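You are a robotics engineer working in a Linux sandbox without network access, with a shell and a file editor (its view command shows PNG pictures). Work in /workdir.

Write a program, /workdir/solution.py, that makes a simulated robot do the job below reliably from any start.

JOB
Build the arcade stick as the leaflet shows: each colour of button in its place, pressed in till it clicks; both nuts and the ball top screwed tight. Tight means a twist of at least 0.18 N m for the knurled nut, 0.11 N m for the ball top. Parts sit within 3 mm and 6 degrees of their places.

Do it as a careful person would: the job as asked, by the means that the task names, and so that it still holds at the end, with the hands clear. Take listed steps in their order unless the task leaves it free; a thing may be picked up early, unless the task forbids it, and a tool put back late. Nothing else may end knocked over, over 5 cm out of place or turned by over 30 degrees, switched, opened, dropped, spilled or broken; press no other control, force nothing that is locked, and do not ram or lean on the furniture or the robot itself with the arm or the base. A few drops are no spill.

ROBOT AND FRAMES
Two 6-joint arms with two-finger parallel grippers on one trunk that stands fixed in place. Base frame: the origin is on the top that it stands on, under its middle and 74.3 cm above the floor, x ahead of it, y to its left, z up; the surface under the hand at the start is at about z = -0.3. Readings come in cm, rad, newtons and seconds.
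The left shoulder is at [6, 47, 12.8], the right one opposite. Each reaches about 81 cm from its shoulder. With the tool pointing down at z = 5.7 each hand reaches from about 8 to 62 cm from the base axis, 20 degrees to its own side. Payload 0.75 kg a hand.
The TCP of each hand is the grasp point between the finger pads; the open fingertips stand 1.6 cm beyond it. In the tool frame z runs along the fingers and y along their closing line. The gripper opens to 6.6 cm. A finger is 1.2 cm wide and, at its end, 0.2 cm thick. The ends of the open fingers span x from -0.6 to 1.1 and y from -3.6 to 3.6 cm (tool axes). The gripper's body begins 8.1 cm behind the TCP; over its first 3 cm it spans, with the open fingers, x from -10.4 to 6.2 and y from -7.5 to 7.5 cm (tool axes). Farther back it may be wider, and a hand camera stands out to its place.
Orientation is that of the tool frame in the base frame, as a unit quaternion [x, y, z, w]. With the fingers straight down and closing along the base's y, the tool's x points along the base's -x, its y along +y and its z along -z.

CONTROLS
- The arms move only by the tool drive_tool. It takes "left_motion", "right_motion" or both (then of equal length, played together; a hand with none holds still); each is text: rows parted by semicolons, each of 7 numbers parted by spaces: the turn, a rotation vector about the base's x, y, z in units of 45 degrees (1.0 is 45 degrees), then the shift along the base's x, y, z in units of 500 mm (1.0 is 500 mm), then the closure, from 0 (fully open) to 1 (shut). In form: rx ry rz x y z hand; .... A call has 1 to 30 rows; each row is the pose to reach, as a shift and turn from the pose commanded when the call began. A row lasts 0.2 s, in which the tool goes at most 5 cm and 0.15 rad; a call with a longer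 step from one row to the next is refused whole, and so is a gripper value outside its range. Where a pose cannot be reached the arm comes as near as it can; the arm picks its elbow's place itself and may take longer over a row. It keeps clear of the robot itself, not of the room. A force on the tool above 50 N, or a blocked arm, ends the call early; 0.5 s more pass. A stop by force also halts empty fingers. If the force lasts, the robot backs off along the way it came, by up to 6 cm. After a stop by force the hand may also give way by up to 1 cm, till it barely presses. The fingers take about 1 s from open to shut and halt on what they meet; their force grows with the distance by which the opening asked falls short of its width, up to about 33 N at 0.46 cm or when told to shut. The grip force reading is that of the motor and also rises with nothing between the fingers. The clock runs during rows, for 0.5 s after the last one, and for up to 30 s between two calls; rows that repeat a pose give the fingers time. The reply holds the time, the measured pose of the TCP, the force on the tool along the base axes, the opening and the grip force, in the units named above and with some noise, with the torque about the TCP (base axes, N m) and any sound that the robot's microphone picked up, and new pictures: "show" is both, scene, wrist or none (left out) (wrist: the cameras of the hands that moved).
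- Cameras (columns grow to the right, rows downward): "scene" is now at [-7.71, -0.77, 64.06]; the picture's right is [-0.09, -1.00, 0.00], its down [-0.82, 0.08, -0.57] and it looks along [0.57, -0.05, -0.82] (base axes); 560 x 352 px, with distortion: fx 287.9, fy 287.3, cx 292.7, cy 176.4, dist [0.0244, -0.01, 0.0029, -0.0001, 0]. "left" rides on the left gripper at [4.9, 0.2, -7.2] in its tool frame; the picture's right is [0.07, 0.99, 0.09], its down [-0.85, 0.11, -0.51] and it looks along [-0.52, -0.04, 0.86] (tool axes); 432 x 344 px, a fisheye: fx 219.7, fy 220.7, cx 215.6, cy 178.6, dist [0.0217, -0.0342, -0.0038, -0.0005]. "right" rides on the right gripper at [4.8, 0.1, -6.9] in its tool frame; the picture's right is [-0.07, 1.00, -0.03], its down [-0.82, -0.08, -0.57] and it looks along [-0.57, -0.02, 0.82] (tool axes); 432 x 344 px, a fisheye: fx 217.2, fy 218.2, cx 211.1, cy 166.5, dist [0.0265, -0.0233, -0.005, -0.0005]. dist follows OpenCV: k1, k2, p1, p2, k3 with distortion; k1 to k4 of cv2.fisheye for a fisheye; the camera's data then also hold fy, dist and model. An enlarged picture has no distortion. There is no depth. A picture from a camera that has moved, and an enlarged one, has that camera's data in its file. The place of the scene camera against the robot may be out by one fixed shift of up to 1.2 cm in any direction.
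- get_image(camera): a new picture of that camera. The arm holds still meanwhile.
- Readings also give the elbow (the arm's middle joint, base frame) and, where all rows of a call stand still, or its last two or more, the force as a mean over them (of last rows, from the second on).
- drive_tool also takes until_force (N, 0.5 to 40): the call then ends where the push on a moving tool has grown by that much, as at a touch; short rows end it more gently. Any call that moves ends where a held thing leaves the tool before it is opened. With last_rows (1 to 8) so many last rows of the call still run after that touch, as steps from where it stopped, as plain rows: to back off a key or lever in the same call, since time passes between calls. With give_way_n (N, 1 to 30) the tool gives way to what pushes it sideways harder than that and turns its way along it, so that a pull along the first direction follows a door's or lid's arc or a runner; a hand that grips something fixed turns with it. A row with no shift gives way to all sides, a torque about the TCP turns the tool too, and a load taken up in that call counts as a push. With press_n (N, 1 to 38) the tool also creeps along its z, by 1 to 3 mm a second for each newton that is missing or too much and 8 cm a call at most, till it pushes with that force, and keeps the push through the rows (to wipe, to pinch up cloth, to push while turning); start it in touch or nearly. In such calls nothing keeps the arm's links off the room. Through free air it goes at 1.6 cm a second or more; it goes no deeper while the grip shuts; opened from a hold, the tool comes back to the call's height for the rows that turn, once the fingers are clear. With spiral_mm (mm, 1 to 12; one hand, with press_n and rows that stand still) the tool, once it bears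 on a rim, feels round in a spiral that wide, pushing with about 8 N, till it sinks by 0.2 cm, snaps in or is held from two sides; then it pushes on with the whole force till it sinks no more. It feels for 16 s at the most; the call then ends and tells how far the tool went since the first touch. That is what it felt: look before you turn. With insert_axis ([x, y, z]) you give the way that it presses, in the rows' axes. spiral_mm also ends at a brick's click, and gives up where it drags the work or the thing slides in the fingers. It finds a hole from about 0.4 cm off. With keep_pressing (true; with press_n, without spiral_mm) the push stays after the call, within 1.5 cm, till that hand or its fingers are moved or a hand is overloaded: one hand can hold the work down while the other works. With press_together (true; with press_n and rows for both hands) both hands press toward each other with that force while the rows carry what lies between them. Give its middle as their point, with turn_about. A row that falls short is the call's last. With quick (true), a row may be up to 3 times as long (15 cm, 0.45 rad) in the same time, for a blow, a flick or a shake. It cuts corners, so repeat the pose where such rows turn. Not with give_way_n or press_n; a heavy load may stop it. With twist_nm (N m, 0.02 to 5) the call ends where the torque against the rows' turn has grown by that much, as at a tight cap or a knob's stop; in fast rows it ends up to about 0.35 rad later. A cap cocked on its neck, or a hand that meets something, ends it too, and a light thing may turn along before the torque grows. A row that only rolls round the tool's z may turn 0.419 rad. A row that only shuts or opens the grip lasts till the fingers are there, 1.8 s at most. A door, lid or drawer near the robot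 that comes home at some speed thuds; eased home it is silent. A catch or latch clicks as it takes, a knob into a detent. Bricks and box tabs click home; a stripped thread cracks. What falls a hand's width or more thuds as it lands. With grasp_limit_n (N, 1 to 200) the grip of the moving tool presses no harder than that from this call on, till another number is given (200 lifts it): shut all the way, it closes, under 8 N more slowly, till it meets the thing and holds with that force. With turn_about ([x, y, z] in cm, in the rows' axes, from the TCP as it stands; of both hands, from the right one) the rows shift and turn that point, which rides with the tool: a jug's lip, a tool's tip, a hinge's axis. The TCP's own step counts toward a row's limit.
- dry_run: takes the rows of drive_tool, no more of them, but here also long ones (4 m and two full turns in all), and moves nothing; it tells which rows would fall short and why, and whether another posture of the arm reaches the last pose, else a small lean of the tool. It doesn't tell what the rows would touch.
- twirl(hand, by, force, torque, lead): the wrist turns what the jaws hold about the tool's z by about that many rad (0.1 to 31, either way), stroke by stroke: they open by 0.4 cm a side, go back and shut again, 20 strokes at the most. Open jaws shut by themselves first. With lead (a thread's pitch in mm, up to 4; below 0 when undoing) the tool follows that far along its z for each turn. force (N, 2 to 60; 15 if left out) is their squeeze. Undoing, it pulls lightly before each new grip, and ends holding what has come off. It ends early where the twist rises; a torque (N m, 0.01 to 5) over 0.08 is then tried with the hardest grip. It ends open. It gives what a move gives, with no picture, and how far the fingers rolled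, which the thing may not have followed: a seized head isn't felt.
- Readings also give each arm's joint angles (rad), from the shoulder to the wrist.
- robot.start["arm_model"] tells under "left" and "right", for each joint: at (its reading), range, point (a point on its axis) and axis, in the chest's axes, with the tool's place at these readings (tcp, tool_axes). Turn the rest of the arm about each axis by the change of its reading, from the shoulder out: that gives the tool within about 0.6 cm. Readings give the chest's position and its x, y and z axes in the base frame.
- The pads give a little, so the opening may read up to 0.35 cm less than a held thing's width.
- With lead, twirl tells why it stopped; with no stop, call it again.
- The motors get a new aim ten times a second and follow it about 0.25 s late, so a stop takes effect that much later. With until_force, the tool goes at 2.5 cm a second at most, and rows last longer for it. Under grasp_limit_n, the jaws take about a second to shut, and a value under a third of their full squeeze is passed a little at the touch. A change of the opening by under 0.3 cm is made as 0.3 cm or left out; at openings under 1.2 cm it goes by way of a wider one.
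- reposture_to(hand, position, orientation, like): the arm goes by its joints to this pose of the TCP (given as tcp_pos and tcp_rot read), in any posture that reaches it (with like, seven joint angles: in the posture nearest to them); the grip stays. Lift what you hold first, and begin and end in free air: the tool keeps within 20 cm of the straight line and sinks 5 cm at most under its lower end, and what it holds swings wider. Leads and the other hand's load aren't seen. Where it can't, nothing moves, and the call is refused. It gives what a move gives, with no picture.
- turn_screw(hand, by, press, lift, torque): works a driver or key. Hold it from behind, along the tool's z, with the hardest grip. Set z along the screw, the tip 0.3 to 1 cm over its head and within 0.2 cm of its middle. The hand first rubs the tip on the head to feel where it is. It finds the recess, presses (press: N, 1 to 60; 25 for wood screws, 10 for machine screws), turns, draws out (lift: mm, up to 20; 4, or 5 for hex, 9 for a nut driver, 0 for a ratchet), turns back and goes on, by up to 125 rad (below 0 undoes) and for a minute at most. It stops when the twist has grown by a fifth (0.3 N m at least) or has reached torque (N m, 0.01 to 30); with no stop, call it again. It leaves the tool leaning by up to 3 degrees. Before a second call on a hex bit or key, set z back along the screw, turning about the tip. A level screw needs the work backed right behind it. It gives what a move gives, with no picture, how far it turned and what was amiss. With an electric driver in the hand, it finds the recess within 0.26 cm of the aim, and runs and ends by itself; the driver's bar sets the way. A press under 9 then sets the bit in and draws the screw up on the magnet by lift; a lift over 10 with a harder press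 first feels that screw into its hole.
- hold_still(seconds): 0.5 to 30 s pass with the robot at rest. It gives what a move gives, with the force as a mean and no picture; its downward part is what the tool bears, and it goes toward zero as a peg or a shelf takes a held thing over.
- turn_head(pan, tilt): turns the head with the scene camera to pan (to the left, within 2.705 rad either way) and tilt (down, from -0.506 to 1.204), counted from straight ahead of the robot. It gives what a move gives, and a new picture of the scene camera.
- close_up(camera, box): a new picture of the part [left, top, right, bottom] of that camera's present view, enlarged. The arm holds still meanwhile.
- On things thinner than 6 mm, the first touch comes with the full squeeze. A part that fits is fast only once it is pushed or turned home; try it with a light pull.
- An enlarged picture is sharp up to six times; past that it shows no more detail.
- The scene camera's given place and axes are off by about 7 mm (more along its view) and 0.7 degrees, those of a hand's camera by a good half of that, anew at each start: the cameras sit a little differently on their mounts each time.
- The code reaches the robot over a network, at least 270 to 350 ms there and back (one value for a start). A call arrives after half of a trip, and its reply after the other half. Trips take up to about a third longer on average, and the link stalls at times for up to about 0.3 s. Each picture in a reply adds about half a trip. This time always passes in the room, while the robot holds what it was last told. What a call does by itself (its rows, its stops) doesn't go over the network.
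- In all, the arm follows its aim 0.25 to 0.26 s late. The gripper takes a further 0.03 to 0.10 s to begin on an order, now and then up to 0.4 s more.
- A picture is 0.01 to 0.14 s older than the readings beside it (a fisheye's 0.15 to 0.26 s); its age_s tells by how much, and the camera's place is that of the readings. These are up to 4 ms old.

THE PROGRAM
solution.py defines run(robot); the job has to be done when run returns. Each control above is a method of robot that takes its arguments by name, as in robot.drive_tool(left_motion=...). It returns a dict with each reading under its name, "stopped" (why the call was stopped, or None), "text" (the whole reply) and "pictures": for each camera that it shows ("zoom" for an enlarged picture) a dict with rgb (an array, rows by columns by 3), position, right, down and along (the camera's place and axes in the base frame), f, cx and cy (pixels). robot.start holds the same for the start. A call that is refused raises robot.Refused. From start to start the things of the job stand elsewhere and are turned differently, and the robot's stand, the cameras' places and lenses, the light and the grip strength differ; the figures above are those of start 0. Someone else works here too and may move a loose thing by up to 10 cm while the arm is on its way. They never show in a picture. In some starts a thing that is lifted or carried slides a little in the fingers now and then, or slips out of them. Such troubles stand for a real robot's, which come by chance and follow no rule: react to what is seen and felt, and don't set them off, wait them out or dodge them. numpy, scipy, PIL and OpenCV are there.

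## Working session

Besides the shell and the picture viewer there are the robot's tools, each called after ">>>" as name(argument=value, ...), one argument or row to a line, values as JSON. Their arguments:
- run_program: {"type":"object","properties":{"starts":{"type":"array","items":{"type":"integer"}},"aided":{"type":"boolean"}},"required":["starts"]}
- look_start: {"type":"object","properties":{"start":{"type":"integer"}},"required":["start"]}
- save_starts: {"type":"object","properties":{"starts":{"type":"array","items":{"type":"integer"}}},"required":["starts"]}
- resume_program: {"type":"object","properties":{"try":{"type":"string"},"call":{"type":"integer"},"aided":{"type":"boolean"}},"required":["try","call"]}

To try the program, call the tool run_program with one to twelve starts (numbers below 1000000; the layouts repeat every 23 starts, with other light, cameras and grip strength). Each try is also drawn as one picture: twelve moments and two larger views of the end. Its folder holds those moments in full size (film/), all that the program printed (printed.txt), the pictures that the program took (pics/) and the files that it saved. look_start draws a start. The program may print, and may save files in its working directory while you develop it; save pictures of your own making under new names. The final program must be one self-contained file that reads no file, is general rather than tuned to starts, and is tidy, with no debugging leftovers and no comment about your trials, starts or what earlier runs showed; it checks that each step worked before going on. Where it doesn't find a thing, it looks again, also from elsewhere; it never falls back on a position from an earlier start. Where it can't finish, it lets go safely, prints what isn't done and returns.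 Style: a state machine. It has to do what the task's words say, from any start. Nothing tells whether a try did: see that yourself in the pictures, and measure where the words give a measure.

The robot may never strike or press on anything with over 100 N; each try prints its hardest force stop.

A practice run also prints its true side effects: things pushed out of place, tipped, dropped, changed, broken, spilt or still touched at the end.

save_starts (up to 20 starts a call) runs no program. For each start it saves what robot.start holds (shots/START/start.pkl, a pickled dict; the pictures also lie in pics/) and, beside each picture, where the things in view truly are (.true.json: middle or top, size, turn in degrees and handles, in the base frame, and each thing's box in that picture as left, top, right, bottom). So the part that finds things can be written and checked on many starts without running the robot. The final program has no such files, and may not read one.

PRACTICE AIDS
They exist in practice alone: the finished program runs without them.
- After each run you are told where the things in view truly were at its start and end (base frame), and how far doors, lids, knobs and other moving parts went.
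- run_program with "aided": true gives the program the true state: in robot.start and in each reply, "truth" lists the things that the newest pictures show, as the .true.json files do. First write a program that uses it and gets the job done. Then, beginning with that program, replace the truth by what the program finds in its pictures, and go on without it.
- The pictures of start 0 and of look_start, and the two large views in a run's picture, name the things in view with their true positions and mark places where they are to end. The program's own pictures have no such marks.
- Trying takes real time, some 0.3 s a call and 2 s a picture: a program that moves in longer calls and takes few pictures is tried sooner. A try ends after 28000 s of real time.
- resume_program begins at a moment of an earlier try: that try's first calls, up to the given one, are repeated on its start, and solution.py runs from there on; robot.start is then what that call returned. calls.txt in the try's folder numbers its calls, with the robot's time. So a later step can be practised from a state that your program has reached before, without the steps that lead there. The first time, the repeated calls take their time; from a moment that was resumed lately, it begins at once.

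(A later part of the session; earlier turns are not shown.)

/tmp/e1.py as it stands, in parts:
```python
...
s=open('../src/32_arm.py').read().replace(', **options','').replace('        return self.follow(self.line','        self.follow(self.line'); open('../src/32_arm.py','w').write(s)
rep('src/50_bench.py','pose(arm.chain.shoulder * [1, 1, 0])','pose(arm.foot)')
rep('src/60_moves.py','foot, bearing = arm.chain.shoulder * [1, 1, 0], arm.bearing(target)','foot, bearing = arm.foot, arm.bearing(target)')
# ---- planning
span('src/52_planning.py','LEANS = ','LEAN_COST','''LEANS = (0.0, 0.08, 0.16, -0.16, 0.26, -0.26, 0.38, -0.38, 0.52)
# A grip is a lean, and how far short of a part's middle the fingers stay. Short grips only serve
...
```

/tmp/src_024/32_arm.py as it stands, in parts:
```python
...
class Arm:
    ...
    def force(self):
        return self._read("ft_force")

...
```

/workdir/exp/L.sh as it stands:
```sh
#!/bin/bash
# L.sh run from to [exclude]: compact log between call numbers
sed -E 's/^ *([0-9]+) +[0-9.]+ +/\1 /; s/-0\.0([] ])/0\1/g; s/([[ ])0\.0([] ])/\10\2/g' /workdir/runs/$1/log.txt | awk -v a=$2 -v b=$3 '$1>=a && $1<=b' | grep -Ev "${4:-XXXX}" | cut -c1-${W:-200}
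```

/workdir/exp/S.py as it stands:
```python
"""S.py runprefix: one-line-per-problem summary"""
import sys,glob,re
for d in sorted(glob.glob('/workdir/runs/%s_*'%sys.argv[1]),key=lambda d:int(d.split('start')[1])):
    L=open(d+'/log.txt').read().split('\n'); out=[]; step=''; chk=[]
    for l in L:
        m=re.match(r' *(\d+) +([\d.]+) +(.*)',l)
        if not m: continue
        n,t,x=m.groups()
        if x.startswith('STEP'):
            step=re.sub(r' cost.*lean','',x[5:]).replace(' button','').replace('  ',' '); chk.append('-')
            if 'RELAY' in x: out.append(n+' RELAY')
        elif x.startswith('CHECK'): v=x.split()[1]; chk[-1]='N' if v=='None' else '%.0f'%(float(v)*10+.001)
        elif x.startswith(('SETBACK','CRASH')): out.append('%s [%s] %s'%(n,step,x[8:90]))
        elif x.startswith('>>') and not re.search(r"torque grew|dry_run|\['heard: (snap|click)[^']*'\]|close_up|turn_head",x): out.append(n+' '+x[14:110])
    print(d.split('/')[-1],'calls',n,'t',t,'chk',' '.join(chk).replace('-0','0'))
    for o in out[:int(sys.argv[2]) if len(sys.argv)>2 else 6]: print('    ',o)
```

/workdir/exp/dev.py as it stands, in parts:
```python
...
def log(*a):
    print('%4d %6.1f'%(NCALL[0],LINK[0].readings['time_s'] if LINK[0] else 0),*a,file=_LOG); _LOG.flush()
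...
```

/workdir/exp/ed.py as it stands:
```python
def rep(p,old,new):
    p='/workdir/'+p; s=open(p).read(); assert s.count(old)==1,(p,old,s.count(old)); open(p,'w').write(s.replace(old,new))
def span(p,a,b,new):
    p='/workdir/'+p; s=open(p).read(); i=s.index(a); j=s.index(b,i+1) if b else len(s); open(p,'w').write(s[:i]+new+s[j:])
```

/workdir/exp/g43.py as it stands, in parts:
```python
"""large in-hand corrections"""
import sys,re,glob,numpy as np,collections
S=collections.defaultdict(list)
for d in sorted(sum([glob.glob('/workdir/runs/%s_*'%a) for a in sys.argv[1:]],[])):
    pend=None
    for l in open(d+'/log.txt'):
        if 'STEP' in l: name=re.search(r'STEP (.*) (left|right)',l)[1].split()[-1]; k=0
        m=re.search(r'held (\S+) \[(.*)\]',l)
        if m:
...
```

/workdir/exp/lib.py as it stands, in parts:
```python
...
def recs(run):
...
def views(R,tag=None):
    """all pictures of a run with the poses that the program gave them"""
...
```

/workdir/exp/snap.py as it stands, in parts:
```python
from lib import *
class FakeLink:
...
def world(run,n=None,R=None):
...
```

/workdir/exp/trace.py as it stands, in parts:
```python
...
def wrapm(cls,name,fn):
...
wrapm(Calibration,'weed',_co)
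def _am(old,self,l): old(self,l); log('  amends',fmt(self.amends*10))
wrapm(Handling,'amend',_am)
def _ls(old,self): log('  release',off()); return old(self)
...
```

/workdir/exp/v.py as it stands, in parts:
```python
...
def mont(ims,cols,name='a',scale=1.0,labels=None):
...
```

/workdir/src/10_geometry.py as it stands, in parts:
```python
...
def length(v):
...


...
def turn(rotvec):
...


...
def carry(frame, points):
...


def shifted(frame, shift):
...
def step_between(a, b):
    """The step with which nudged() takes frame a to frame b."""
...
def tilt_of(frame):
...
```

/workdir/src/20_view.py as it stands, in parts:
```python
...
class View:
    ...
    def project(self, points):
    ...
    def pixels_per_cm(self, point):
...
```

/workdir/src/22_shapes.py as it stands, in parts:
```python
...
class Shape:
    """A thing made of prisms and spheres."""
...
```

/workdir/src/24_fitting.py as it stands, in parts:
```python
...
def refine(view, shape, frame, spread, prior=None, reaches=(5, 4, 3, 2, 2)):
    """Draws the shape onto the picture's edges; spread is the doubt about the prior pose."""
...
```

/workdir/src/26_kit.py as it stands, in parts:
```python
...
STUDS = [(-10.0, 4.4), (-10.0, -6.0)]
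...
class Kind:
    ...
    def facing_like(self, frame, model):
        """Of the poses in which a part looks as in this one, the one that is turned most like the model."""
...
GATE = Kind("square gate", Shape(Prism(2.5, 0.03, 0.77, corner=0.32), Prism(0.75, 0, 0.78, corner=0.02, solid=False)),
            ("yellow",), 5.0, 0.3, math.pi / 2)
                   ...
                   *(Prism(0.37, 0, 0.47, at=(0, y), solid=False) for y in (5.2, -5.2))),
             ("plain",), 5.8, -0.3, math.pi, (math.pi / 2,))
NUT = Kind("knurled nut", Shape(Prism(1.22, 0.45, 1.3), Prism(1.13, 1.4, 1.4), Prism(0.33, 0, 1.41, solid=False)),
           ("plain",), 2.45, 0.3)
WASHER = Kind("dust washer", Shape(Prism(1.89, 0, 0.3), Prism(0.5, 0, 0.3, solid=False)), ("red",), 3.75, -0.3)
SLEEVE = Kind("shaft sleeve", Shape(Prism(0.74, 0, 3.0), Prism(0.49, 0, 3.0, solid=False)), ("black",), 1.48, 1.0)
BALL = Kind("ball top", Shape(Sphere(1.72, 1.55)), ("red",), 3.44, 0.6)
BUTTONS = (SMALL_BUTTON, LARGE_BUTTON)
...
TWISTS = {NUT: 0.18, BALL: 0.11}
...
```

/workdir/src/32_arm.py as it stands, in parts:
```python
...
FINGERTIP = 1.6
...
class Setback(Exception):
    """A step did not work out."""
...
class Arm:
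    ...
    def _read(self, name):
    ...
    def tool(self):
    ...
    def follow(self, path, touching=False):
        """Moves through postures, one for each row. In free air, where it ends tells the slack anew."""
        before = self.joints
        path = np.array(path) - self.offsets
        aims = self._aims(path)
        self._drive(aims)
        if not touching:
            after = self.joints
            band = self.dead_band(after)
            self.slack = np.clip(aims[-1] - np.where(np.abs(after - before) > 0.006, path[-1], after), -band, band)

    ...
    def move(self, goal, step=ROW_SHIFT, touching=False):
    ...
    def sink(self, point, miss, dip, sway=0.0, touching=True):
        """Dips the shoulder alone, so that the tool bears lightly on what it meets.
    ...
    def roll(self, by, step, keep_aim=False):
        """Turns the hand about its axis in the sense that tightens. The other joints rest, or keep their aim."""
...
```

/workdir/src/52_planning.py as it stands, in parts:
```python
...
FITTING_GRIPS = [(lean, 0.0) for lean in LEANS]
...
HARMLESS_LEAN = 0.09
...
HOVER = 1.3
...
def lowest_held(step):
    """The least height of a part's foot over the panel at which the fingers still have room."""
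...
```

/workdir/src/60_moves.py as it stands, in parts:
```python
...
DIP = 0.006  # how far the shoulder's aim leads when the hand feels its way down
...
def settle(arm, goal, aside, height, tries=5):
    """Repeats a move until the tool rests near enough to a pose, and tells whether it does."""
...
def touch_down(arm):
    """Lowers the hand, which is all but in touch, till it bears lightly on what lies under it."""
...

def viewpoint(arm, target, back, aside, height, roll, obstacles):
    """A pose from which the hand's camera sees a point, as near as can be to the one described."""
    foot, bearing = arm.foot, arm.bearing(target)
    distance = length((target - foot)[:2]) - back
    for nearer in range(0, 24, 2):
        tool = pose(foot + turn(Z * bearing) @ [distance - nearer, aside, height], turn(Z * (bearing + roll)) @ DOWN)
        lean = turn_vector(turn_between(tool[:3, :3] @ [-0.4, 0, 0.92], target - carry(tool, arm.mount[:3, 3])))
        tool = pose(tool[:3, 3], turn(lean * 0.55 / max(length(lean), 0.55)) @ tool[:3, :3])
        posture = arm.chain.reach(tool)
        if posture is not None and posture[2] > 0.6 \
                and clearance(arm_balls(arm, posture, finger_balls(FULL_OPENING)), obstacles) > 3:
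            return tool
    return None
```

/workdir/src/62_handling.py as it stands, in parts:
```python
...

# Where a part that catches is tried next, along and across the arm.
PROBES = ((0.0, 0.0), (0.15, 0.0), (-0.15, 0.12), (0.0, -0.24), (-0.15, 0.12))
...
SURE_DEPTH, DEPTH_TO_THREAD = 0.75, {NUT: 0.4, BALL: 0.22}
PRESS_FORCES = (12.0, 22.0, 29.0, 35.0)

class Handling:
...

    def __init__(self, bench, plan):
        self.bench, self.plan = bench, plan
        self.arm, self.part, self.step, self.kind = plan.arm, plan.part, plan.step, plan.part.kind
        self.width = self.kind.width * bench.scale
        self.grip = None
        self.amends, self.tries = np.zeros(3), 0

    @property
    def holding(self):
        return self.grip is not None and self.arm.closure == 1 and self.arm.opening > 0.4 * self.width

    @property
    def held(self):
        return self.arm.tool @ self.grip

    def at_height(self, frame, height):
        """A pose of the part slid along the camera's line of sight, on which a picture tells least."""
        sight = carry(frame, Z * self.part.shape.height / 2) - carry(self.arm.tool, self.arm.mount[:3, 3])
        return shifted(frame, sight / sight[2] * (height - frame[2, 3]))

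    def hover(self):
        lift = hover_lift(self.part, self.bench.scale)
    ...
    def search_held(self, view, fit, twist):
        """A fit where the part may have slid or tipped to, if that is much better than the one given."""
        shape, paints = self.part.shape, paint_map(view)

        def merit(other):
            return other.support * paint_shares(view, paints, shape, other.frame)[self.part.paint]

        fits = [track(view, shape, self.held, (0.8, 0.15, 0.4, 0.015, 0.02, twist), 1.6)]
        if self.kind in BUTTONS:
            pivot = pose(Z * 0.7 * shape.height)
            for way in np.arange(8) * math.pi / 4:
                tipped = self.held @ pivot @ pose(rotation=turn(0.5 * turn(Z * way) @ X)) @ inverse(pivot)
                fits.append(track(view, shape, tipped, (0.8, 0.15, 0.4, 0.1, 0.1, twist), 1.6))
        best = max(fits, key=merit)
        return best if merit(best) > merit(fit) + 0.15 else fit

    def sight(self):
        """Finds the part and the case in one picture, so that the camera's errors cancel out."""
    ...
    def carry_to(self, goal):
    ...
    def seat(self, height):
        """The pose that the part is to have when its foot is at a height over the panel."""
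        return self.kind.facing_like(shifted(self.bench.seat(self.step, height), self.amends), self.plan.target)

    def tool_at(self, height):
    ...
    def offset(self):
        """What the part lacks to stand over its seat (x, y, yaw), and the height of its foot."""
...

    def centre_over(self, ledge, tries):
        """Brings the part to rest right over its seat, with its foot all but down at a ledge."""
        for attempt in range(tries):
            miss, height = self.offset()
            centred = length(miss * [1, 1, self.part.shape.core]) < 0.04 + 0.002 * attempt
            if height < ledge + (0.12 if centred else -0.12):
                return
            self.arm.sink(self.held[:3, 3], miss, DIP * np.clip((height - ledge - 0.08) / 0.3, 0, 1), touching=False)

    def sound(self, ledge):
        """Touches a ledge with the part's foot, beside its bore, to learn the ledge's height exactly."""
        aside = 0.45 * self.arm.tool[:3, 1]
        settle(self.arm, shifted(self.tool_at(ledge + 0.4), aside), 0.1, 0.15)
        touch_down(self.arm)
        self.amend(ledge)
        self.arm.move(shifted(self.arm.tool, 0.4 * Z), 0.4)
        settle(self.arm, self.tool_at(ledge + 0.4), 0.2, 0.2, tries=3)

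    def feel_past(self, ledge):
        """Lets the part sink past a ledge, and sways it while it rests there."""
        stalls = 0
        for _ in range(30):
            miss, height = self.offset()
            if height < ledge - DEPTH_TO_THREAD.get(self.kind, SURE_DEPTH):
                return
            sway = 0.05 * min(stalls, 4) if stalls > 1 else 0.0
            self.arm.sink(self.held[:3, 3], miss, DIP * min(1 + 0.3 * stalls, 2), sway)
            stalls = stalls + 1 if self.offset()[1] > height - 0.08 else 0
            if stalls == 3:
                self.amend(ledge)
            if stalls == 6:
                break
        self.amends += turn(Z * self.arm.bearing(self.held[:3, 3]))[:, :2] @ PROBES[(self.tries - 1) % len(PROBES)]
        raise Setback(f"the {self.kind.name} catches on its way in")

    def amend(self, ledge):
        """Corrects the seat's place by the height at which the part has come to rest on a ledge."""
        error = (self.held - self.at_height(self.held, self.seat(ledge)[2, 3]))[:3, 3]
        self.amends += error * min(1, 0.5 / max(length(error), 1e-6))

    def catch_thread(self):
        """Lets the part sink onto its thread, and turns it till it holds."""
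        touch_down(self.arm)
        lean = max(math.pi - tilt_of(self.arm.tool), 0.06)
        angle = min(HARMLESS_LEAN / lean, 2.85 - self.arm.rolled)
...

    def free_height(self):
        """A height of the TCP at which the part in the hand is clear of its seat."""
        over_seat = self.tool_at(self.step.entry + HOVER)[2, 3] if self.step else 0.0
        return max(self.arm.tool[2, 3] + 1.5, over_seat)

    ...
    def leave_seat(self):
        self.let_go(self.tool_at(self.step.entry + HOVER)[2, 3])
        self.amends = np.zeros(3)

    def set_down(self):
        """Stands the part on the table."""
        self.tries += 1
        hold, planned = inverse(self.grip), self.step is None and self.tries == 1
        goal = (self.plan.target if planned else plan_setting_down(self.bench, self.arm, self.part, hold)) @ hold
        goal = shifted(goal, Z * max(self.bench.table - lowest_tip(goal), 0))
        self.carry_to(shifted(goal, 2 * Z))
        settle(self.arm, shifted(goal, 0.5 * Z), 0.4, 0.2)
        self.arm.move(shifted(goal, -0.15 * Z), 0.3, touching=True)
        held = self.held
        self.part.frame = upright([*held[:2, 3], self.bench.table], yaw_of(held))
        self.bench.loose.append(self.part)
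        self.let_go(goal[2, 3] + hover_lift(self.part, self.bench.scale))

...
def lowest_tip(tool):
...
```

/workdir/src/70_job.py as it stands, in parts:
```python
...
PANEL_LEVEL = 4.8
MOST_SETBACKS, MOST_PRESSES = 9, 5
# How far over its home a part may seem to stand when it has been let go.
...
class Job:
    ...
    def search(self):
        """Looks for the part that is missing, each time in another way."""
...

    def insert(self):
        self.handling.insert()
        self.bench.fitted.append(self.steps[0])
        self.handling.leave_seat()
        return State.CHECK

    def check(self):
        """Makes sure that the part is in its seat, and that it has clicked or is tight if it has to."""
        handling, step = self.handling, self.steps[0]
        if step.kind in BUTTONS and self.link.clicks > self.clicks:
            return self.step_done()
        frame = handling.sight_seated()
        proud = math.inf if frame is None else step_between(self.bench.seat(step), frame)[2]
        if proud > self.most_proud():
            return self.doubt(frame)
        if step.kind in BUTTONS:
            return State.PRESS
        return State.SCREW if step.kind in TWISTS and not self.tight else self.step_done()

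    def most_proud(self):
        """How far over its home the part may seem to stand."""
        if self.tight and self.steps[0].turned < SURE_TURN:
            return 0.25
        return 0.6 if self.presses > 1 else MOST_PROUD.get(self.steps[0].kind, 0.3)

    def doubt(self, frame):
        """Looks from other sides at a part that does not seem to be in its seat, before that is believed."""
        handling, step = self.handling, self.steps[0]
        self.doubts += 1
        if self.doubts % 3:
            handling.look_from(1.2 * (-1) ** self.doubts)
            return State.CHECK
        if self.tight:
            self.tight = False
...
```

View /workdir/pics/a.png

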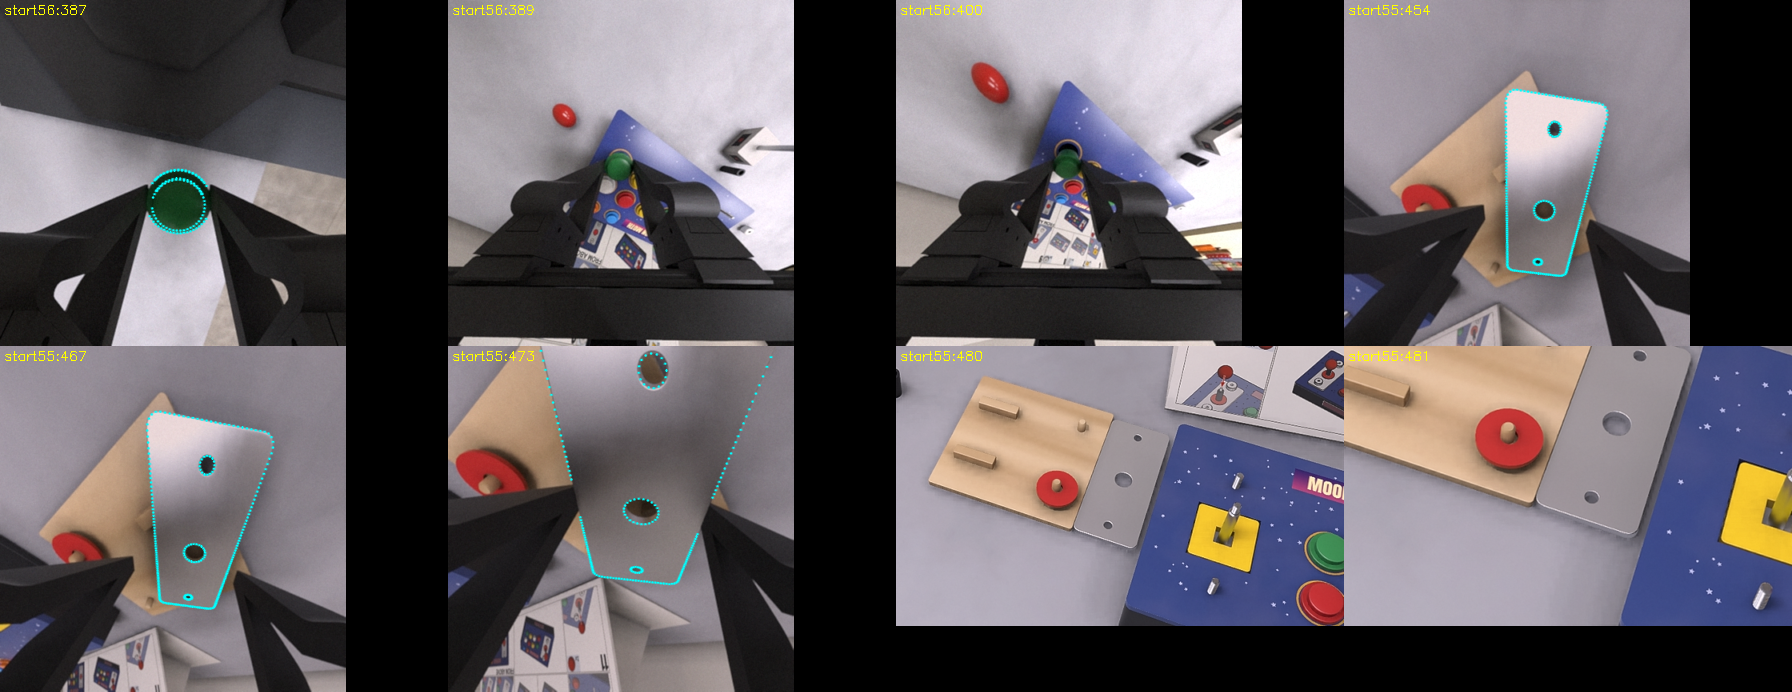

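```bash
cd /workdir; for r in 019 022 024 025 028 029 030; do python3 exp/S.py $r 99 2>/dev/null | awk '/^0/{r=$1} /\] (grasp|insert|set_down|reseat).*held thing|tipped|has left/{print r,$0}' | sed -E 's/a move was stopped: stopped in//; s/\((left|right) hand.*//; s/  +/ /g'; done; cd exp; python3 g43.py 028 030 | cut -c1-150 | head -30; cat > _t.py <<'EOF'
from lib import *
R=recs('030_start56'); ims=[]
for v in views([r for r in R if r['n'] in(387,389,400,415)]):
    c=v.project(carry(v.tool,[0,0,1])).astype(int); h=int(3.2*v.pixels_per_cm(v.tool[:3,3])); ims.append(cv2.resize(v.rgb[c[1]-h:c[1]+h,c[0]-h:c[0]+h].astype(np.uint8),(280,280),interpolation=cv2.INTER_CUBIC))
mont(ims,4,'a')
for r in R:
    if r['kind']=='move' and 390<r['n']<405: print(r['n'],r['goal'][:3,3].round(1),r['got'][:3,3].round(1),'tilt %.0f'%(180-57*tilt_of(r['got'])),'tip %.2f'%lowest_tip(r['got']))
    if r['kind']=='call' and r['n']==397: print(r['st']['right_tcp_pos'],r['st']['right_ft_force'])
print([r['table'] for r in R if r['kind']=='snap'][0])
EOF
python3 _t.py
```

```text
019_start0 414 [joystick unit left 0.00 RELAY r 24 44] grasp row 7 
019_start0 572 [mounting plate right 0.08 r 60 52] grasp row 6 
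024_start7 111 [mounting plate left -0.00 r 44 54] grasp row 6 
028_start23 440 [joystick unit left -0.00 RELAY r 23 44] grasp row 7 
030_start55 458 [mounting plate left -0.00 r 41 55] grasp row 6 
030_start55 474 [mounting plate left 0.26 r 41 55] insert row 13 
030_start56 389 [green large right -0.26 r 14 40] insert the large button has tipped in the fingers
030_start56 400 [green large right -0.26 r 14 40] insert the large button has tipped in the fingers
030_start61 131 [blue small right -0.16 r 15 44] insert the small button has tipped in the fingers
030_start61 191 [blue small right -0.00 r 25 44] insert the small button has tipped in the fingers
8_23:352 button k3 0.81 [-7, 1, 7, -2]  [4.4 -6.2 0.0] TRUE [-1.1 0.5] tilt 1
8_25:222 button k2 0.55 [-2, 0, -1, 2]  [0.7 1.0 0.0] TRUE [-0.4 -0.6] tilt 2
8_28:250 button k2 0.83 [0, 0, -4, 2]  [3.0 -0.3 0.0] TRUE [-2.5 0.6] tilt 1
8_28:899 washer k2 0.66 [0, 0, -3, 1]  [-1.8 0.3 0.0] TRUE [1.0 0.2] tilt 1
8_30:849 nut k1 0.80 [2, 0, -5, -2] 8_30:851 nut k2 0.96 [0, 0, -3, -1]  [-0.4 -1.0 0.0] TRUE [2.0 1.6] tilt 2
8_35:246 button k2 0.72 [0, 0, -3, 2]  [1.4 0.6 0.0] TRUE [0.2 -0.2] tilt 2
8_37:93 button k2 0.76 [1, 0, -4, 0]  [-1.5 -0.0 0.0] None None
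8_42:437 button k2 0.66 [-3, 0, 2, 1]  [3.5 2.7 0.0] TRUE [-3.0 -1.9] tilt 2
8_42:796 nut k1 0.92 [2, 1, -6, -1]  [1.9 1.6 0.0] TRUE [-3.6 -0.5] tilt 1
8_42:1068 top k1 1.00 [5, 0, 0, 0]  [2.1 0.1 0.0] TRUE [-6.6 3.3] tilt 1
0_47:423 unit k2 0.64 [-2, -1, -2, 3]  [-2.1 3.3 0.0] TRUE [-0.4 1.1] tilt 4
0_52:142 button k1 0.63 [2, 0, -4, 0]  [0.4 -2.8 0.0] TRUE [-0.5 1.4] tilt 1
0_54:341 button k1 0.73 [4, 0, 4, 1]  [1.6 -0.4 0.0] TRUE [-2.2 -0.6] tilt 3
0_56:341 button k1 0.66 [0, 0, 2, 3]  [-0.1 0.7 0.0] TRUE [-1.4 0.2] tilt 1
0_60:86 button k1 0.54 [2, 0, -4, 0]  [0.1 1.2 0.0] None None
0_60:278 button k3 0.76 [-1, 0, 2, 0]  [1.4 -1.1 0.0] TRUE [-1.3 1.2] tilt 0
0_61:204 button k1 0.70 [3, 2, -4, 0]  [7.0 1.2 0.0] None None
0_61:307 button k1 0.77 [1, 2, -5, 0]  [0.2 1.4 0.0] TRUE [0.6 -1.7] tilt 1
0_61:380 button k1 0.66 [2, 2, -5, 1]  [1.9 -1.4 0.0] TRUE [-1.5 0.5] tilt 2
0_61:416 button k2 0.81 [1, 1, -4, 1]  [-0.8 0.4 0.0] TRUE [-0.0 0.0] tilt 1
0_61:447 button k1 0.72 [1, 2, -4, 1]  [-1.4 0.8 0.0] TRUE [1.1 -0.7] tilt 1
0_61:515 button k1 0.56 [1, 2, -3, -3]  [0.3 0.1 0.0] TRUE [0.9 -1.4] tilt 3
0_63:476 nut k2 0.94 [-1, 0, -2, 2]  [-1.3 -2.0 0.0] TRUE [1.2 1.1] tilt 4
0_64:175 button k2 0.74 [-2, 1, 1, 0]  [1.6 3.8 0.0] TRUE [-0.8 -3.4] tilt 2
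0_64:352 button k2 0.69 [-1, 0, 2, 3]  [1.8 2.0 0.0] TRUE [-0.8 -1.1] tilt 3
0_65:139 button k4 0.50 [2, 0, 2, 1]  [1.3 0.5 0.0] None None
0_65:397 button k1 0.68 [-2, 0, 6, 0] 0_65:400 button k2 0.77 [-2, 1, 2, 0]  [3.5 -0.7 0.0] TRUE [-2.6 1.5] tilt 2
0_65:415 button k4 0.83 [-1, 0, 2, 2]  [1.1 -0.0 0.0] TRUE [-0.8 -0.2] tilt 0
0_65:835 nut k2 0.88 [0, 0, 3, 0]  [1.0 -1.6 0.0] TRUE [0.2 0.9] tilt 1
0_65:837 nut k3 0.82 [0, 0, -2, 1]  [-0.3 -0.4 0.0] TRUE [0.8 -0.3] tilt 1
391 [ 27.1 -32.9   4.7] [ 27.  -32.9   4.6] tilt 5 tip 3.00
392 [ 27.1 -32.9   3.2] [ 27.4 -32.8   3.6] tilt 6 tip 1.99
393 [ 27.1 -32.9   3.2] [ 27.5 -32.7   3.5] tilt 6 tip 1.86
394 [ 27.1 -32.9   3.2] [ 27.4 -32.7   3.5] tilt 6 tip 1.87
395 [ 27.1 -32.9   3.2] [ 27.4 -32.7   3.5] tilt 6 tip 1.86
396 [ 27.1 -32.9   3.2] [ 27.3 -32.8   3.5] tilt 6 tip 1.84
[27.15, -33.16, 3.14] [-2.9, -1.4, 1.7]
398 [ 27.3 -32.8   9.7] [ 27.3 -32.8   9.5] tilt 6 tip 7.83
399 [ 37.8 -22.    9.7] [ 37.8 -22.    9.7] tilt 5 tip 8.06
401 [ 37.8 -22.   11.2] [ 37.9 -22.   11.3] tilt 5 tip 9.66
402 [ 27.1 -32.9   4.7] [ 27.1 -33.    4.7] tilt 5 tip 3.02
403 [ 27.1 -32.9   3.2] [ 27.1 -32.8   3.3] tilt 5 tip 1.68
404 [ 27.1 -32.9   2.6] [ 27.4 -32.6   3.3] tilt 6 tip 1.62
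-0.09850294430809381
```

View /workdir/pics/a.png

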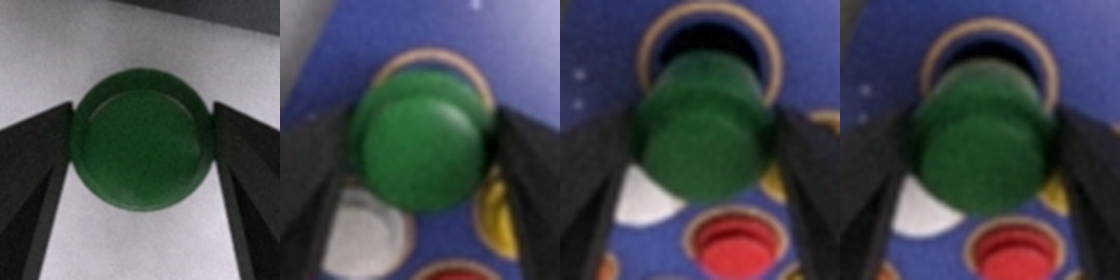

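```bash
cd /workdir; W=95 exp/L.sh 030_start60 855 912 "case |dry_run|trim|settle|sway|sink 6"; W=95 exp/L.sh 030_start60 912 1020 "case |dry_run|trim|settle|sink|held|SETB" | head -22;  echo; W=95 exp/L.sh 030_start65 390 490 "case |dry_run|trim|settle|sink|SETB"; echo; W=95 exp/L.sh 030_start54 868 922 "case |dry_run|trim|settle|sink|SETB"
```

```text
856 CHECK -0.30 panel z 4.82 TRUE [1.0 1.9] z [5.5, 8.5] tilt 0
857 STEP ball top left cost 0 lean -0.00  r 19 48
859 hover 1.00 [1.7 4.6 -6.2 0 0 0.0]
864 held 1.00 [-0.3 0 0.0 0 0 0] open 3.18/3.34
866 held 0.82 [0 0 0 0 0 0] open 3.18/3.34
866 sight miss [1.0 0.1 0] z 6.43 TRUE [2.1 -0.1] z [11.1, 14.3] tilt 0
868 held 0.79 [-1.0 -0.3 0 0 0 0] open 3.18/3.34
868 sight miss [-0.5 -1.5 0] z 5.18 TRUE [4.1 0.9] z [9.8, 13.0] tilt 1
870 sink 8 miss [-4.5 -2.1 0] z 4.83 F 2
871 sink 8 miss [-4.7 -1.5 0] z 4.83 F 6
872 sink 13 miss [-4.7 -1.5 0] z 4.83 F 8
872 amends [0.3 -0.4 -0.7]
881 sink 8 miss [-0.5 0.5 0] z 4.90 F 6
882 amends [0.3 -0.5 -0.7]
885 SETBACK insert the ball top catches on its way in
888 held 0.97 [0.6 0.1 0 0 0.1 0] open 3.18/3.34
888 sight miss [0.1 -0.5 0] z 5.90 TRUE [3.7 0.4] z [10.4, 13.7] tilt 2
890 held 0.80 [-0.1 0 0 0 0 0] open 3.18/3.34
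890 sight miss [0.4 -0.2 0] z 5.42 TRUE [2.8 0.4] z [10.0, 13.2] tilt 2
896 sink 8 miss [-3.2 -2.2 0] z 5.12 F -3
897 sink 8 miss [-3.6 -2.1 0] z 4.93 F -0
898 sink 8 miss [-4.7 -0.5 0] z 4.88 F 2
899 sink 13 miss [-5.1 0.2 0] z 4.87 F 4
899 amends [0.4 -0.6 -1.0]
907 sink 8 miss [-1.3 0.8 0] z 4.92 F 7
908 amends [0.3 -0.5 -0.8]
911 SETBACK insert the ball top catches on its way in
914 sight miss [-0.8 -1.6 0] z 6.46 TRUE [3.9 1.7] z [11.0, 14.3] tilt 2
916 sight miss [1.2 -0.8 0] z 5.23 TRUE [1.9 0.7] z [9.8, 13.1] tilt 2
921 amends [1.3 -1.9 -1.1]
932 amends [1.3 -2.0 -1.1]
938 sight miss [1.2 0.1 0] z 5.81 TRUE [1.6 0] z [10.3, 13.7] tilt 3
941 sight miss [-0.8 -1.2 0] z 5.32 TRUE [3.6 1.0] z [9.8, 13.1] tilt 2
950 amends [2.7 -1.8 -3.7]
960 amends [1.5 0 -0.9]
966 sight miss [-0.9 1.7 0] z 5.62 TRUE [3.6 -1.7] z [10.1, 13.5] tilt 3
968 sight miss [0.4 -1.4 0] z 5.43 TRUE [2.6 1.3] z [10.0, 13.3] tilt 2
974 amends [-0.4 -1.6 -1.2]
983 amends [-0.3 -1.7 -1.4]
992 STEP ball top left cost 0 lean -0.00  r 32 48
994 hover 1.00 [1.7 0.2 -3.1 0 0 0.0]
1001 sight miss [0.8 -0.2 0] z 6.52 TRUE [1.9 -0.1] z [11.2, 14.4] tilt 0
1003 sight miss [-1.4 -0.7 0] z 5.14 TRUE [3.9 -0.1] z [9.8, 13.0] tilt 0
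1011 amends [0.4 -0.3 -0.6]

392 hover 0.83 [2.6 -1.2 8.5 0 -0.3 0]
397 held 0.68 [-1.8 -0.4 5.6 -0.8 0.3 0] open 2.99/3.28
400 held 0.77 [-2.0 0.6 1.5 0 0.1 0] open 2.99/3.28
400 sight miss [3.5 -0.7 0] z 1.57 TRUE [-2.6 1.5] z [5.8, 8.9] tilt 2
402 held 0.68 [-0.1 0 -0.1 0 -0.1 0] open 2.99/3.28
402 sight miss [-0.3 0.7 0] z 0.46 TRUE [1.5 0.5] z [4.7, 7.7] tilt 2
409 amends [3.0 2.8 -2.9]
415 held 0.83 [-1.2 -0.1 1.9 -0.3 1.5 0] open 2.91/3.28
415 sight miss [1.1 0 0] z 1.46 TRUE [-0.8 -0.2] z [5.5, 8.4] tilt 0
417 held 0.72 [0 0 0 0.0 0 0.0] open 2.91/3.28
417 sight miss [1.1 -0.4 0] z 0.48 TRUE [-0.8 0.8] z [4.5, 7.5] tilt 1
424 amends [-0.1 -0.1 -0.2]
431 held 0.81 [0 0.0 0.1 0 0 0] open 2.89/3.28
431 sight miss [1.0 0 0.0] z 1.43 TRUE [-0.7 -0.2] z [5.7, 8.7] tilt 2
434 held 0.77 [0.1 0 0.1 0 0.1 0] open 2.89/3.28
434 sight miss [-1.0 -1.0 0] z 0.23 TRUE [1.3 0.8] z [4.6, 7.6] tilt 2
444 amends [3.9 1.6 -2.9]
450 held 0.81 [0.1 0 0.1 0 0 0] open 2.86/3.28
450 sight miss [1.1 -0.8 0] z 1.52 TRUE [-0.8 0.1] z [5.6, 8.6] tilt 2
452 held 0.77 [0.1 0 0.1 0 0.1 0] open 2.86/3.28
452 sight miss [0.8 0.5 0] z 0.48 TRUE [-0.8 -0.9] z [4.6, 7.6] tilt 2
459 amends [1.1 0.9 -0.4]
465 held 0.84 [-1.3 0.1 1.4 -0.5 -0.4 0] open 2.86/3.28
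465 sight miss [2.4 0.4 0] z 0.88 TRUE [-1.1 0.2] z [5.1, 8.1] tilt 2
467 held 0.77 [-0.1 0 -0.1 0 -0.1 0] open 2.86/3.28
467 sight miss [-1.0 0.7 0] z 0.55 TRUE [1.9 -0.8] z [4.8, 7.8] tilt 2
474 amends [0.8 0.8 -1.8]
484 STEP yellow large button left cost 0.7 lean -0.00  r 34 52
486 hover 0.75 [1.1 -0.2 -0.7 -0.1 0.3 0]

868 held 0.98 [1.4 0.2 -1.0 0 -0.3 0] open 1.43/1.54
870 held 0.00 [0 0 0 0.0 0 0.0] open 1.43/1.54
870 sight miss [-0.1 -0.6 0] z 6.76 TRUE [1.6 -0.1] z [11.7, 14.8] tilt 0
874 held 0.00 [0 0 0 0 0 0] open 1.43/1.54
874 sight miss [0.9 -1.5 0] z 4.90 TRUE [0.5 -0.1] z [9.7, 12.9] tilt 1
888 amends [0.7 -0.6 -1.2]
894 held 0.00 [0 0.0 0 0 0 0] open 1.43/1.54
894 sight miss [1.4 -0.5 0] z 6.26 TRUE [0.8 0.5] z [11.0, 14.2] tilt 2
896 held 0.00 [0 0.0 0 0 0 0] open 1.43/1.54
896 sight miss [0.1 -0.8 0] z 5.33 TRUE [1.8 0.5] z [10.0, 13.2] tilt 2
905 amends [0.6 -0.5 -1.1]
911 held 0.00 [0 0.0 0 0 0 0] open 1.43/1.54
911 sight miss [1.1 -0.5 0] z 6.04 TRUE [0.9 -0.3] z [10.8, 14.0] tilt 3
913 held 0.00 [0 0.0 0 0 0 0] open 1.43/1.54
913 sight miss [0 0.1 0] z 5.48 TRUE [1.9 -0.3] z [10.2, 13.4] tilt 3
```

```bash
cd /workdir/exp; cat > g51.py <<'EOF'
"""unit seated check: whole shape vs shaft only; free-air force readings"""
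from snap import *
F=[];o=[]
for d in sorted(sum([glob.glob('../runs/%s_*'%a) for a in sys.argv[1:]],[])):
    run=d.split('/')[-1]; R=recs(run); Cs={r['n']:r for r in R if r['kind']=='fit' and r['what']=='case'}; C={r['n']:r for r in R if r['kind']=='call'}
    for r in R:
        if r['kind']=='move' and lowest_tip(r['got'])>(r['got'][0,3]<18)*-9+11.5:
            dq=(r['q1']-r['path'][max(len(r['path'])-6,0)])[1]; F.append((C[r['n']]['st'][r['side']+'_ft_force'][2],np.sign(r['s1'][1]),length(r['got'][:2,3]-[6,47 if r['side']=='left' else -47])))
    for l in open(d+'/log.txt'):
        if ' STEP ' in l: on='joystick' in l
        m=re.search(r'^ *(\d+).* CHECK (\S+)',l)
        if not m or not on: continue
        n=int(m[1]); arms,b,steps,_=world(run,n-1,R); s=steps[0]
        v=views([r for r in R if r['n']==n])[0]; b.case=refine(v,b.panel,Cs[n]['frame'],(0.07, 0.07, 0.02, 0.001, 0.001, 0.008),reaches=(4,3,2)).frame; seat=b.seat(s)
        shape=Shape(*b.shapes[s.kind].solids[1:]); spread=(0.08, 0.08, 0.3, 0.02, 0.02, 0.02)
        fit = max((refine(v, shape, shifted(seat, Z * h), spread) for h in np.arange(-0.2, s.entry - s.home + 0.3, 0.2)), key=lambda f: f.support)
        home=max((refine(v,b.shapes[s.kind],shifted(seat,Z*h),spread) for h in(-.2,0)),key=lambda f:f.support)
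        o.append('%.0f/%.1f(%.0f/%.1f)'%(100*fit.support,step_between(seat,fit.frame)[2],100*home.support,step_between(seat,home.frame)[2]))
print(*o); F=np.array(F)
for sg in(1,-1):
  for a,b in((0,22),(22,35),(35,50),(50,80)):
    f=F[(F[:,1]==sg)&(F[:,2]>a)&(F[:,2]<=b),0]
    if len(f): print(sg,a,b,len(f),np.percentile(f,[0,5,50,95,100]).round(1))
EOF
timeout 570 python3 g51.py 025 028 030
```

```text
90/-0.1(73/-0.4) 83/0.0(71/-0.2) 69/0.0(77/-0.2) 79/-0.2(74/-0.2) 88/-0.1(69/-0.2) 84/-0.1(72/-0.2) 82/-0.0(71/-0.1) 77/-0.1(73/-0.4) 86/-0.0(83/-0.3) 88/-0.1(68/-0.1) 85/0.0(77/-0.2) 73/-0.2(77/-0.1) 77/0.1(89/-0.1) 81/-0.1(76/-0.2) 89/-0.1(68/-0.5) 74/-0.0(75/-0.2) 85/-0.0(73/-0.2) 71/0.0(72/-0.2) 83/0.0(76/-0.2) 90/-0.1(82/-0.2) 88/-0.1(62/-0.1) 100/0.0(71/0.1) 84/-0.1(65/-0.2) 77/3.2(43/0.0) 0/0.0(60/-0.0) 78/-0.1(74/-0.2) 76/0.1(74/-0.2) 89/-0.1(67/-0.2) 74/-0.1(64/-0.3) 90/-0.0(65/-0.1) 83/-0.1(74/-0.2) 81/-0.1(65/-0.2) 60/-0.1(71/-0.2) 75/-0.0(73/-0.1)
1 0 22 84 [3.3 4.1 5.4 6.7 6.9]
1 22 35 274 [-6.5  3.2  4.6  5.6  6.5]
1 35 50 368 [-7.4 -5.6  3.2  5.4  7.4]
1 50 80 208 [-8.9 -8.1 -2.2  4.8  5.8]
-1 0 22 62 [-9.8 -9.1 -7.7  4.   5.9]
-1 22 35 600 [-9.9 -7.3  5.5  6.9  8.3]
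-1 35 50 271 [-8.  -7.3 -1.7  6.4 10.6]
-1 50 80 214 [-9.  -6.6  1.2  6.2  7.1]
```

```bash
cd /workdir; python3 - <<'EOF'
import re
on=False;tot=0;o=[]
for l in open('runs/030_start61/log.txt'):
    if ' STEP ' in l: on='nut' in l; tot=0; o.append('\nSTEP' if on else '')
    if not on: continue
    m=re.search(r'roll (\S+) got (\S+).* M (\S+).*at \[\S+ \S+ (\S+)\]',l)
    if m and float(m[1])>0: tot+=float(m[1]); last=m[3],m[4]
    elif m: o.append('t%.0f M%s z%s;'%(tot,*last))
    if 'CHECK' in l: o.append('t%.0f M%s z%s '%(tot,*last)+' '.join(l.split()[2:4])+' |')
print(' '.join(o).strip())
EOF
```

```text
STEP t1 M0.14 z15.7 CHECK 0.82 | t1 M1.02 z13.0 CHECK 0.36 | t1 M1.02 z13.0 CHECK 0.67 | t1 M1.02 z13.0 CHECK 0.35 | t1 M1.02 z13.0 CHECK 0.61 | t2 M1.54 z13.1 CHECK 0.29 | t2 M1.54 z13.1 CHECK 0.71 | t2 M1.54 z13.1 CHECK 0.79 | t2 M1.54 z13.1 CHECK 0.61 | t2 M1.39 z13.3 CHECK 0.41 | t2 M1.39 z13.3 CHECK 0.60 | t2 M1.39 z13.3 CHECK 0.95 | t2 M1.39 z13.3 CHECK 0.60 | t2 M0.50 z13.2 CHECK 0.24 | 
STEP t2 M0.08 z13.5 CHECK 0.78 | t2 M1.02 z13.0 CHECK 0.72 | t2 M1.02 z13.0 CHECK 0.99 | t2 M1.02 z13.0 CHECK 0.20 |
```

```bash
cd /workdir; python3 - <<'EOF'
import re,glob
T={'nut':[],'ball':[]}
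for f in sorted(glob.glob('runs/02[58]_*/log.txt')+glob.glob('runs/030_*/log.txt')):
    k=None
    for l in list(open(f))+[' STEP ']:
        if ' STEP ' in l:
            if k and tot>2.5: T[k].append(round(tot))
            k='nut' if 'nut' in l else 'ball' if 'ball' in l else None; tot=0
        m=re.search(r'roll (\S+) got',l)
        if m and float(m[1])>0: tot+=float(m[1])
for k in T: print(k,*sorted(T[k]))
EOF
cd exp; cat > _e.py <<'EOF'
from ed import *
H='src/62_handling.py'; J='src/70_job.py'; A='src/32_arm.py'; K='src/26_kit.py'; M='src/60_moves.py'; S='src/64_screwing.py'
rep(A,'''    @property
    def twist(self):''','''    @property
    def in_touch(self):
        """Whether the upward or downward force on the tool is more than the joints' friction makes up."""
        return abs(self._read("ft_force")[2]) > 12.5

    @property
    def twist(self):''')
rep(A,'        if not touching:\n','        if not (touching or self.in_touch):\n')
rep(K,'5.8, -0.3, math.pi','5.8, -0.5, math.pi'); rep(K,'3.75, -0.3)','3.75, -0.5)')
span(H,'# Where a part that catches','PRESS_FORCES','''# Where a part is tried, one try after the other: how far from its seat, and in which direction.
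PROBES = [np.zeros(3)] * 2 + [0.2 * turn(Z * way * math.pi / 3) @ X for way in (0, 3, 1, 4, 2, 5)]
# How far under a ledge a part must seem to be, to be surely past it; a thread stops it sooner.
SURE_DEPTH, DEPTH_TO_THREAD = 0.75, {NUT: 0.4, BALL: 0.3}
''')
rep(H,'self.amends, self.tries = np.zeros(3), 0','self.amends, self.probe = np.zeros((2, 3))\n        self.tries, self.touched = 0, False')
rep(H,'        if self.kind in BUTTONS:\n            pivot','        if self.kind in BUTTONS and self.touched:\n            pivot')
rep(H,'''        return self.kind.facing_like(shifted(self.bench.seat(self.step, height), self.amends), self.plan.target)
''','''        seat = shifted(self.bench.seat(self.step, height), self.amends + self.probe)
        return self.kind.facing_like(seat, self.plan.target)
''')
span(H,'    def insert(self):','    def centre_over(','''    def insert(self):
        """Brings the part down into its seat as far as the fingers allow."""
        arm, step = self.arm, self.step
        self.probe = PROBES[self.tries % len(PROBES)]
        self.tries += 1
        self.carry_to(self.tool_at(step.entry + HOVER))
        self.sight()
        if step.entry not in step.ledges:
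            settle(arm, self.tool_at(step.entry + 0.4), 0.15, 0.3)
        went_in = all(self.pass_ledge(ledge) for ledge in step.ledges)
        if self.kind in TWISTS:
            went_in = self.catch_thread()
        elif went_in and self.kind is not GATE:
            arm.move(self.tool_at(lowest_held(step)), 0.6, touching=True)
        if not went_in:
            raise Setback(f"the {self.kind.name} catches on its way in")

    def pass_ledge(self, ledge):
        """Takes the part past a height at which it can catch, and tells whether that worked."""
        if self.offset()[1] > ledge + 0.7:
            settle(self.arm, self.tool_at(ledge + 0.4), 0.2, 0.2, tries=3)
            self.sight()
        if self.kind is BALL and not self.touched:
            self.sound(ledge)
        self.touched = True
        if self.kind is GATE:
            # The fingers do not fit into the well beside the gate, so it is let go right over it.
            self.centre_over(ledge, tries=20)
            return True
        self.centre_over(ledge, tries=4)
        return self.feel_past(ledge)

''')
span(H,'    def sound(self','    def free_height(','''    def sound(self, ledge):
        """Touches a ledge with the part's foot, beside its bore, and amends the seat's place by that height."""
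        aside = 0.45 * self.arm.tool[:3, 1]
        settle(self.arm, shifted(self.tool_at(ledge + 0.4), aside), 0.1, 0.15)
        touch_down(self.arm)
        error = (self.held - self.at_height(self.held, self.seat(ledge)[2, 3]))[:3, 3]
        self.amends = error * min(1, 0.5 / max(length(error), 1e-6))
        self.arm.move(shifted(self.arm.tool, 0.4 * Z), 0.4)
        settle(self.arm, self.tool_at(ledge + 0.4), 0.2, 0.2, tries=3)

    def feel_past(self, ledge):
        """Lets the part sink past a ledge, and sways it while it rests there. Tells whether it got past."""
        stalls = 0
        for _ in range(30):
            miss, height = self.offset()
            if height < ledge - DEPTH_TO_THREAD.get(self.kind, SURE_DEPTH):
                return True
            if stalls == 6:
                break
            sway = 0.05 * min(stalls, 4) if stalls > 1 else 0.0
            self.arm.sink(self.held[:3, 3], miss, DIP * min(1 + 0.3 * stalls, 2), sway)
            stalls = stalls + 1 if self.offset()[1] > height - 0.08 else 0
        return False

    def catch_thread(self):
        """Lets the part sink onto its thread, turns it, and tells whether the thread has taken it."""
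        touch_down(self.arm)
        lean = max(math.pi - tilt_of(self.arm.tool), 0.06)
        angle = min(HARMLESS_LEAN / lean, 2.85 - self.arm.rolled)
        for _ in range(3):
            if abs(self.arm.twist) < 0.2:
                self.arm.roll(angle / 3, 0.2, keep_aim=True)
        return withstands_pull(self.arm)

''')
rep(H,'''        self.amends = np.zeros(3)

    def set_down''','''        self.amends, self.probe = np.zeros((2, 3))

    def set_down''')
rep(H,'''        settle(self.arm, shifted(goal, 0.5 * Z), 0.4, 0.2)
        self.arm.move(shifted(goal, -0.15 * Z), 0.3, touching=True)
''','''        settle(self.arm, shifted(goal, 0.6 * Z), 0.4, 0.3, tries=2)
        touch_down(self.arm)
''')
rep(M,'''def viewpoint(''','''def withstands_pull(arm):
    """Whether what the hand holds stays down under a light pull."""
    height = arm.tool[2, 3]
    for _ in range(3):
        arm.sink(carry(arm.tool, Z * FINGERTIP), np.zeros(3), -1.3 * DIP)
    return arm.tool[2, 3] < height + 0.45


def viewpoint(''')
rep(J,'MOST_SETBACKS, MOST_PRESSES = 9, 5','MOST_SETBACKS, MOST_PRESSES = 20, 5')
EOF
python3 _e.py; cat > thread.py <<'EOF'
# experiment: how much turn does a thread need before it withstands a pull
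PICK=[10,12,13,14,17]
def _pc(bench,arm,part,target,step=None,source=None,old=plan_carry):
    keep=list(FITTING_GRIPS)
    if step and (step.place==STUDS[1] or step.kind is BALL and int(bench.scale*1000)%2): FITTING_GRIPS[:]=[(.38,0.),(-.38,0.),(.52,0.)]
    try: return old(bench,arm,part,target,step,source)
    finally: FITTING_GRIPS[:]=keep
plan_carry=_pc
def _ct(old,self):
    arm=self.arm; lean=max(math.pi-tilt_of(arm.tool),.06); left=min(HARMLESS_LEAN/lean*1.5,2.85-arm.rolled); tot=0
    for a in (0,.06,.08,.1,.12,.3,.4,.5):
        if tot+a>left: break
        touch_down(arm)
        if a: arm.roll(a,.2,keep_aim=True)
        tot+=a; z=arm.tool[2,3]; o=[]
        for _ in range(3):
            arm.sink(carry(arm.tool,Z*FINGERTIP),np.zeros(3),-1.3*DIP); o.append('%.1f(%.0f)'%(10*(arm.tool[2,3]-z),arm.force[2]))
            if arm.tool[2,3]-z>.42: break
        log('  PULL after %.2f'%tot,*o)
        if arm.tool[2,3]-z<.42: return True
        self.centre_over(self.step.ledges[0],4); self.feel_past(self.step.ledges[0])
    return True
wrapm(Handling,'catch_thread',_ct)
EOF
sed -i "s/^def _am(old,self,l): old(self,l)/def _am(old,self,l): old(self,l)/; s/wrapm(Handling,'amend',_am)/wrapm(Handling,'sound',_am)/" trace.py; sed -n 50,80p mock.py | cut -c1-230
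```

```text
nut 19 32 32 33 33 34 35 35 35 35 36 36 36 36 36 36 37 37 37 37 37 38 38 38 38 40 40 40 41 41 41 41 42 42 42 42 43 43 44 44 44 44 44 44 44 45 45 45 46 46 46 47 47 48
ball 32 32 34 34 35 35 36 36 37 37 38 38 38 39 40 41 41 41 43 43 43 44 44 45 45 47
            q=np.clip(s.q[h],a-b,a+b); T=K.forward(q); deep=0
            for t in s.things:
                tip=carry(inverse(t.frame),carry(s.tool(h),Z*1.6))
                if t.step and t.kind in BUTTONS and s.w[h]<.3 and length(tip[:2])<1.4:
                    deep=t.frame[2,3]+t.shape.height-lowest_tip(T)
                    if deep>1.2 and not t.clicked: t.clicked=True; text+='\nheard: snap'
            if s.held[h] and s.held[h][0].kind in TWISTS:
                p=carry(inverse(s.case),(T@s.held[h][1])[:3,3])/s.scale
                deep=max([k.entry-.7-p[2] for k in s.steps if k.kind is s.held[h][0].kind and length(p[:2]-k.place)<.5 and not s.held[h][0].step]+[0])
            if deep>0 and T[2,3]<s.tool(h)[2,3]: q=s.q[h]+(q-s.q[h])*max(0,1-deep/(s.tool(h)[2,3]-T[2,3]))
            dq=s.q[h][5]-q[5]; s.q[h]=q; T=s.tool(h); w=6.6*(1-r[6]); s.M=0
            if s.held[h] and s.held[h][0].kind in TWISTS and s.held[h][0].step:
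                t=s.held[h][0]; t.turned=getattr(t,'turned',0)+dq; s.M=max(0,t.turned-12)*.8
                if s.M>o.get('twist_nm',9): s.cmd[h]=T; return s.reply('torque grew',stopped='torque')
            if s.held[h]:
                t,g=s.held[h]; t.frame=T@g
                if w>s.w[h]: s.drop(h)
                elif 'slip%d'%s.grips in EV and length(e[:3])>2.5:
                    s.held[h]=None; t.frame=s.free(t.frame[:2,3],9); s.w[h]=0; s.cmd[h]=T; return s.reply('the held thing left',stopped='the held thing left the tool')
                else: continue
            for t in s.things:
                m=carry(inverse(T),carry(t.frame,Z*(t.kind.tips*s.scale+.8))); tw=t.kind.width*s.scale-.2
                if w<tw<s.w[h] and abs(m[0])<1 and abs(m[1])<.8 and abs(m[2]-.8)<.6:
                    g=inverse(T)@t.frame; g[1,3]=0; s.held[h]=(t,g); w=tw; s.grips+=1
            s.w[h]=w
        for t in s.things:
            if 'move%d'%s.grips in EV and not s.held[h] and not t.step and length((t.frame-s.tool(h))[:2,3])<1.5 and s.tool(h)[2,3]<13: EV.remove('move%d'%s.grips); t.frame=s.free(t.frame[:2,3],8)
        return s.reply(text)
    def dry_run(s,**k):
        h=list(k)[0][:-7]; r=np.array(list(k.values())[0].split(';')[-1].split(),float); c=pose(s.cmd[h][:3,3]+50*r[3:6],turn(r[:3]*math.pi/4)@s.cmd[h][:3,:3])
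        a=[a for a in JOB[0].arms if a.side==h][0]; q=a.chain.reach(c)
```

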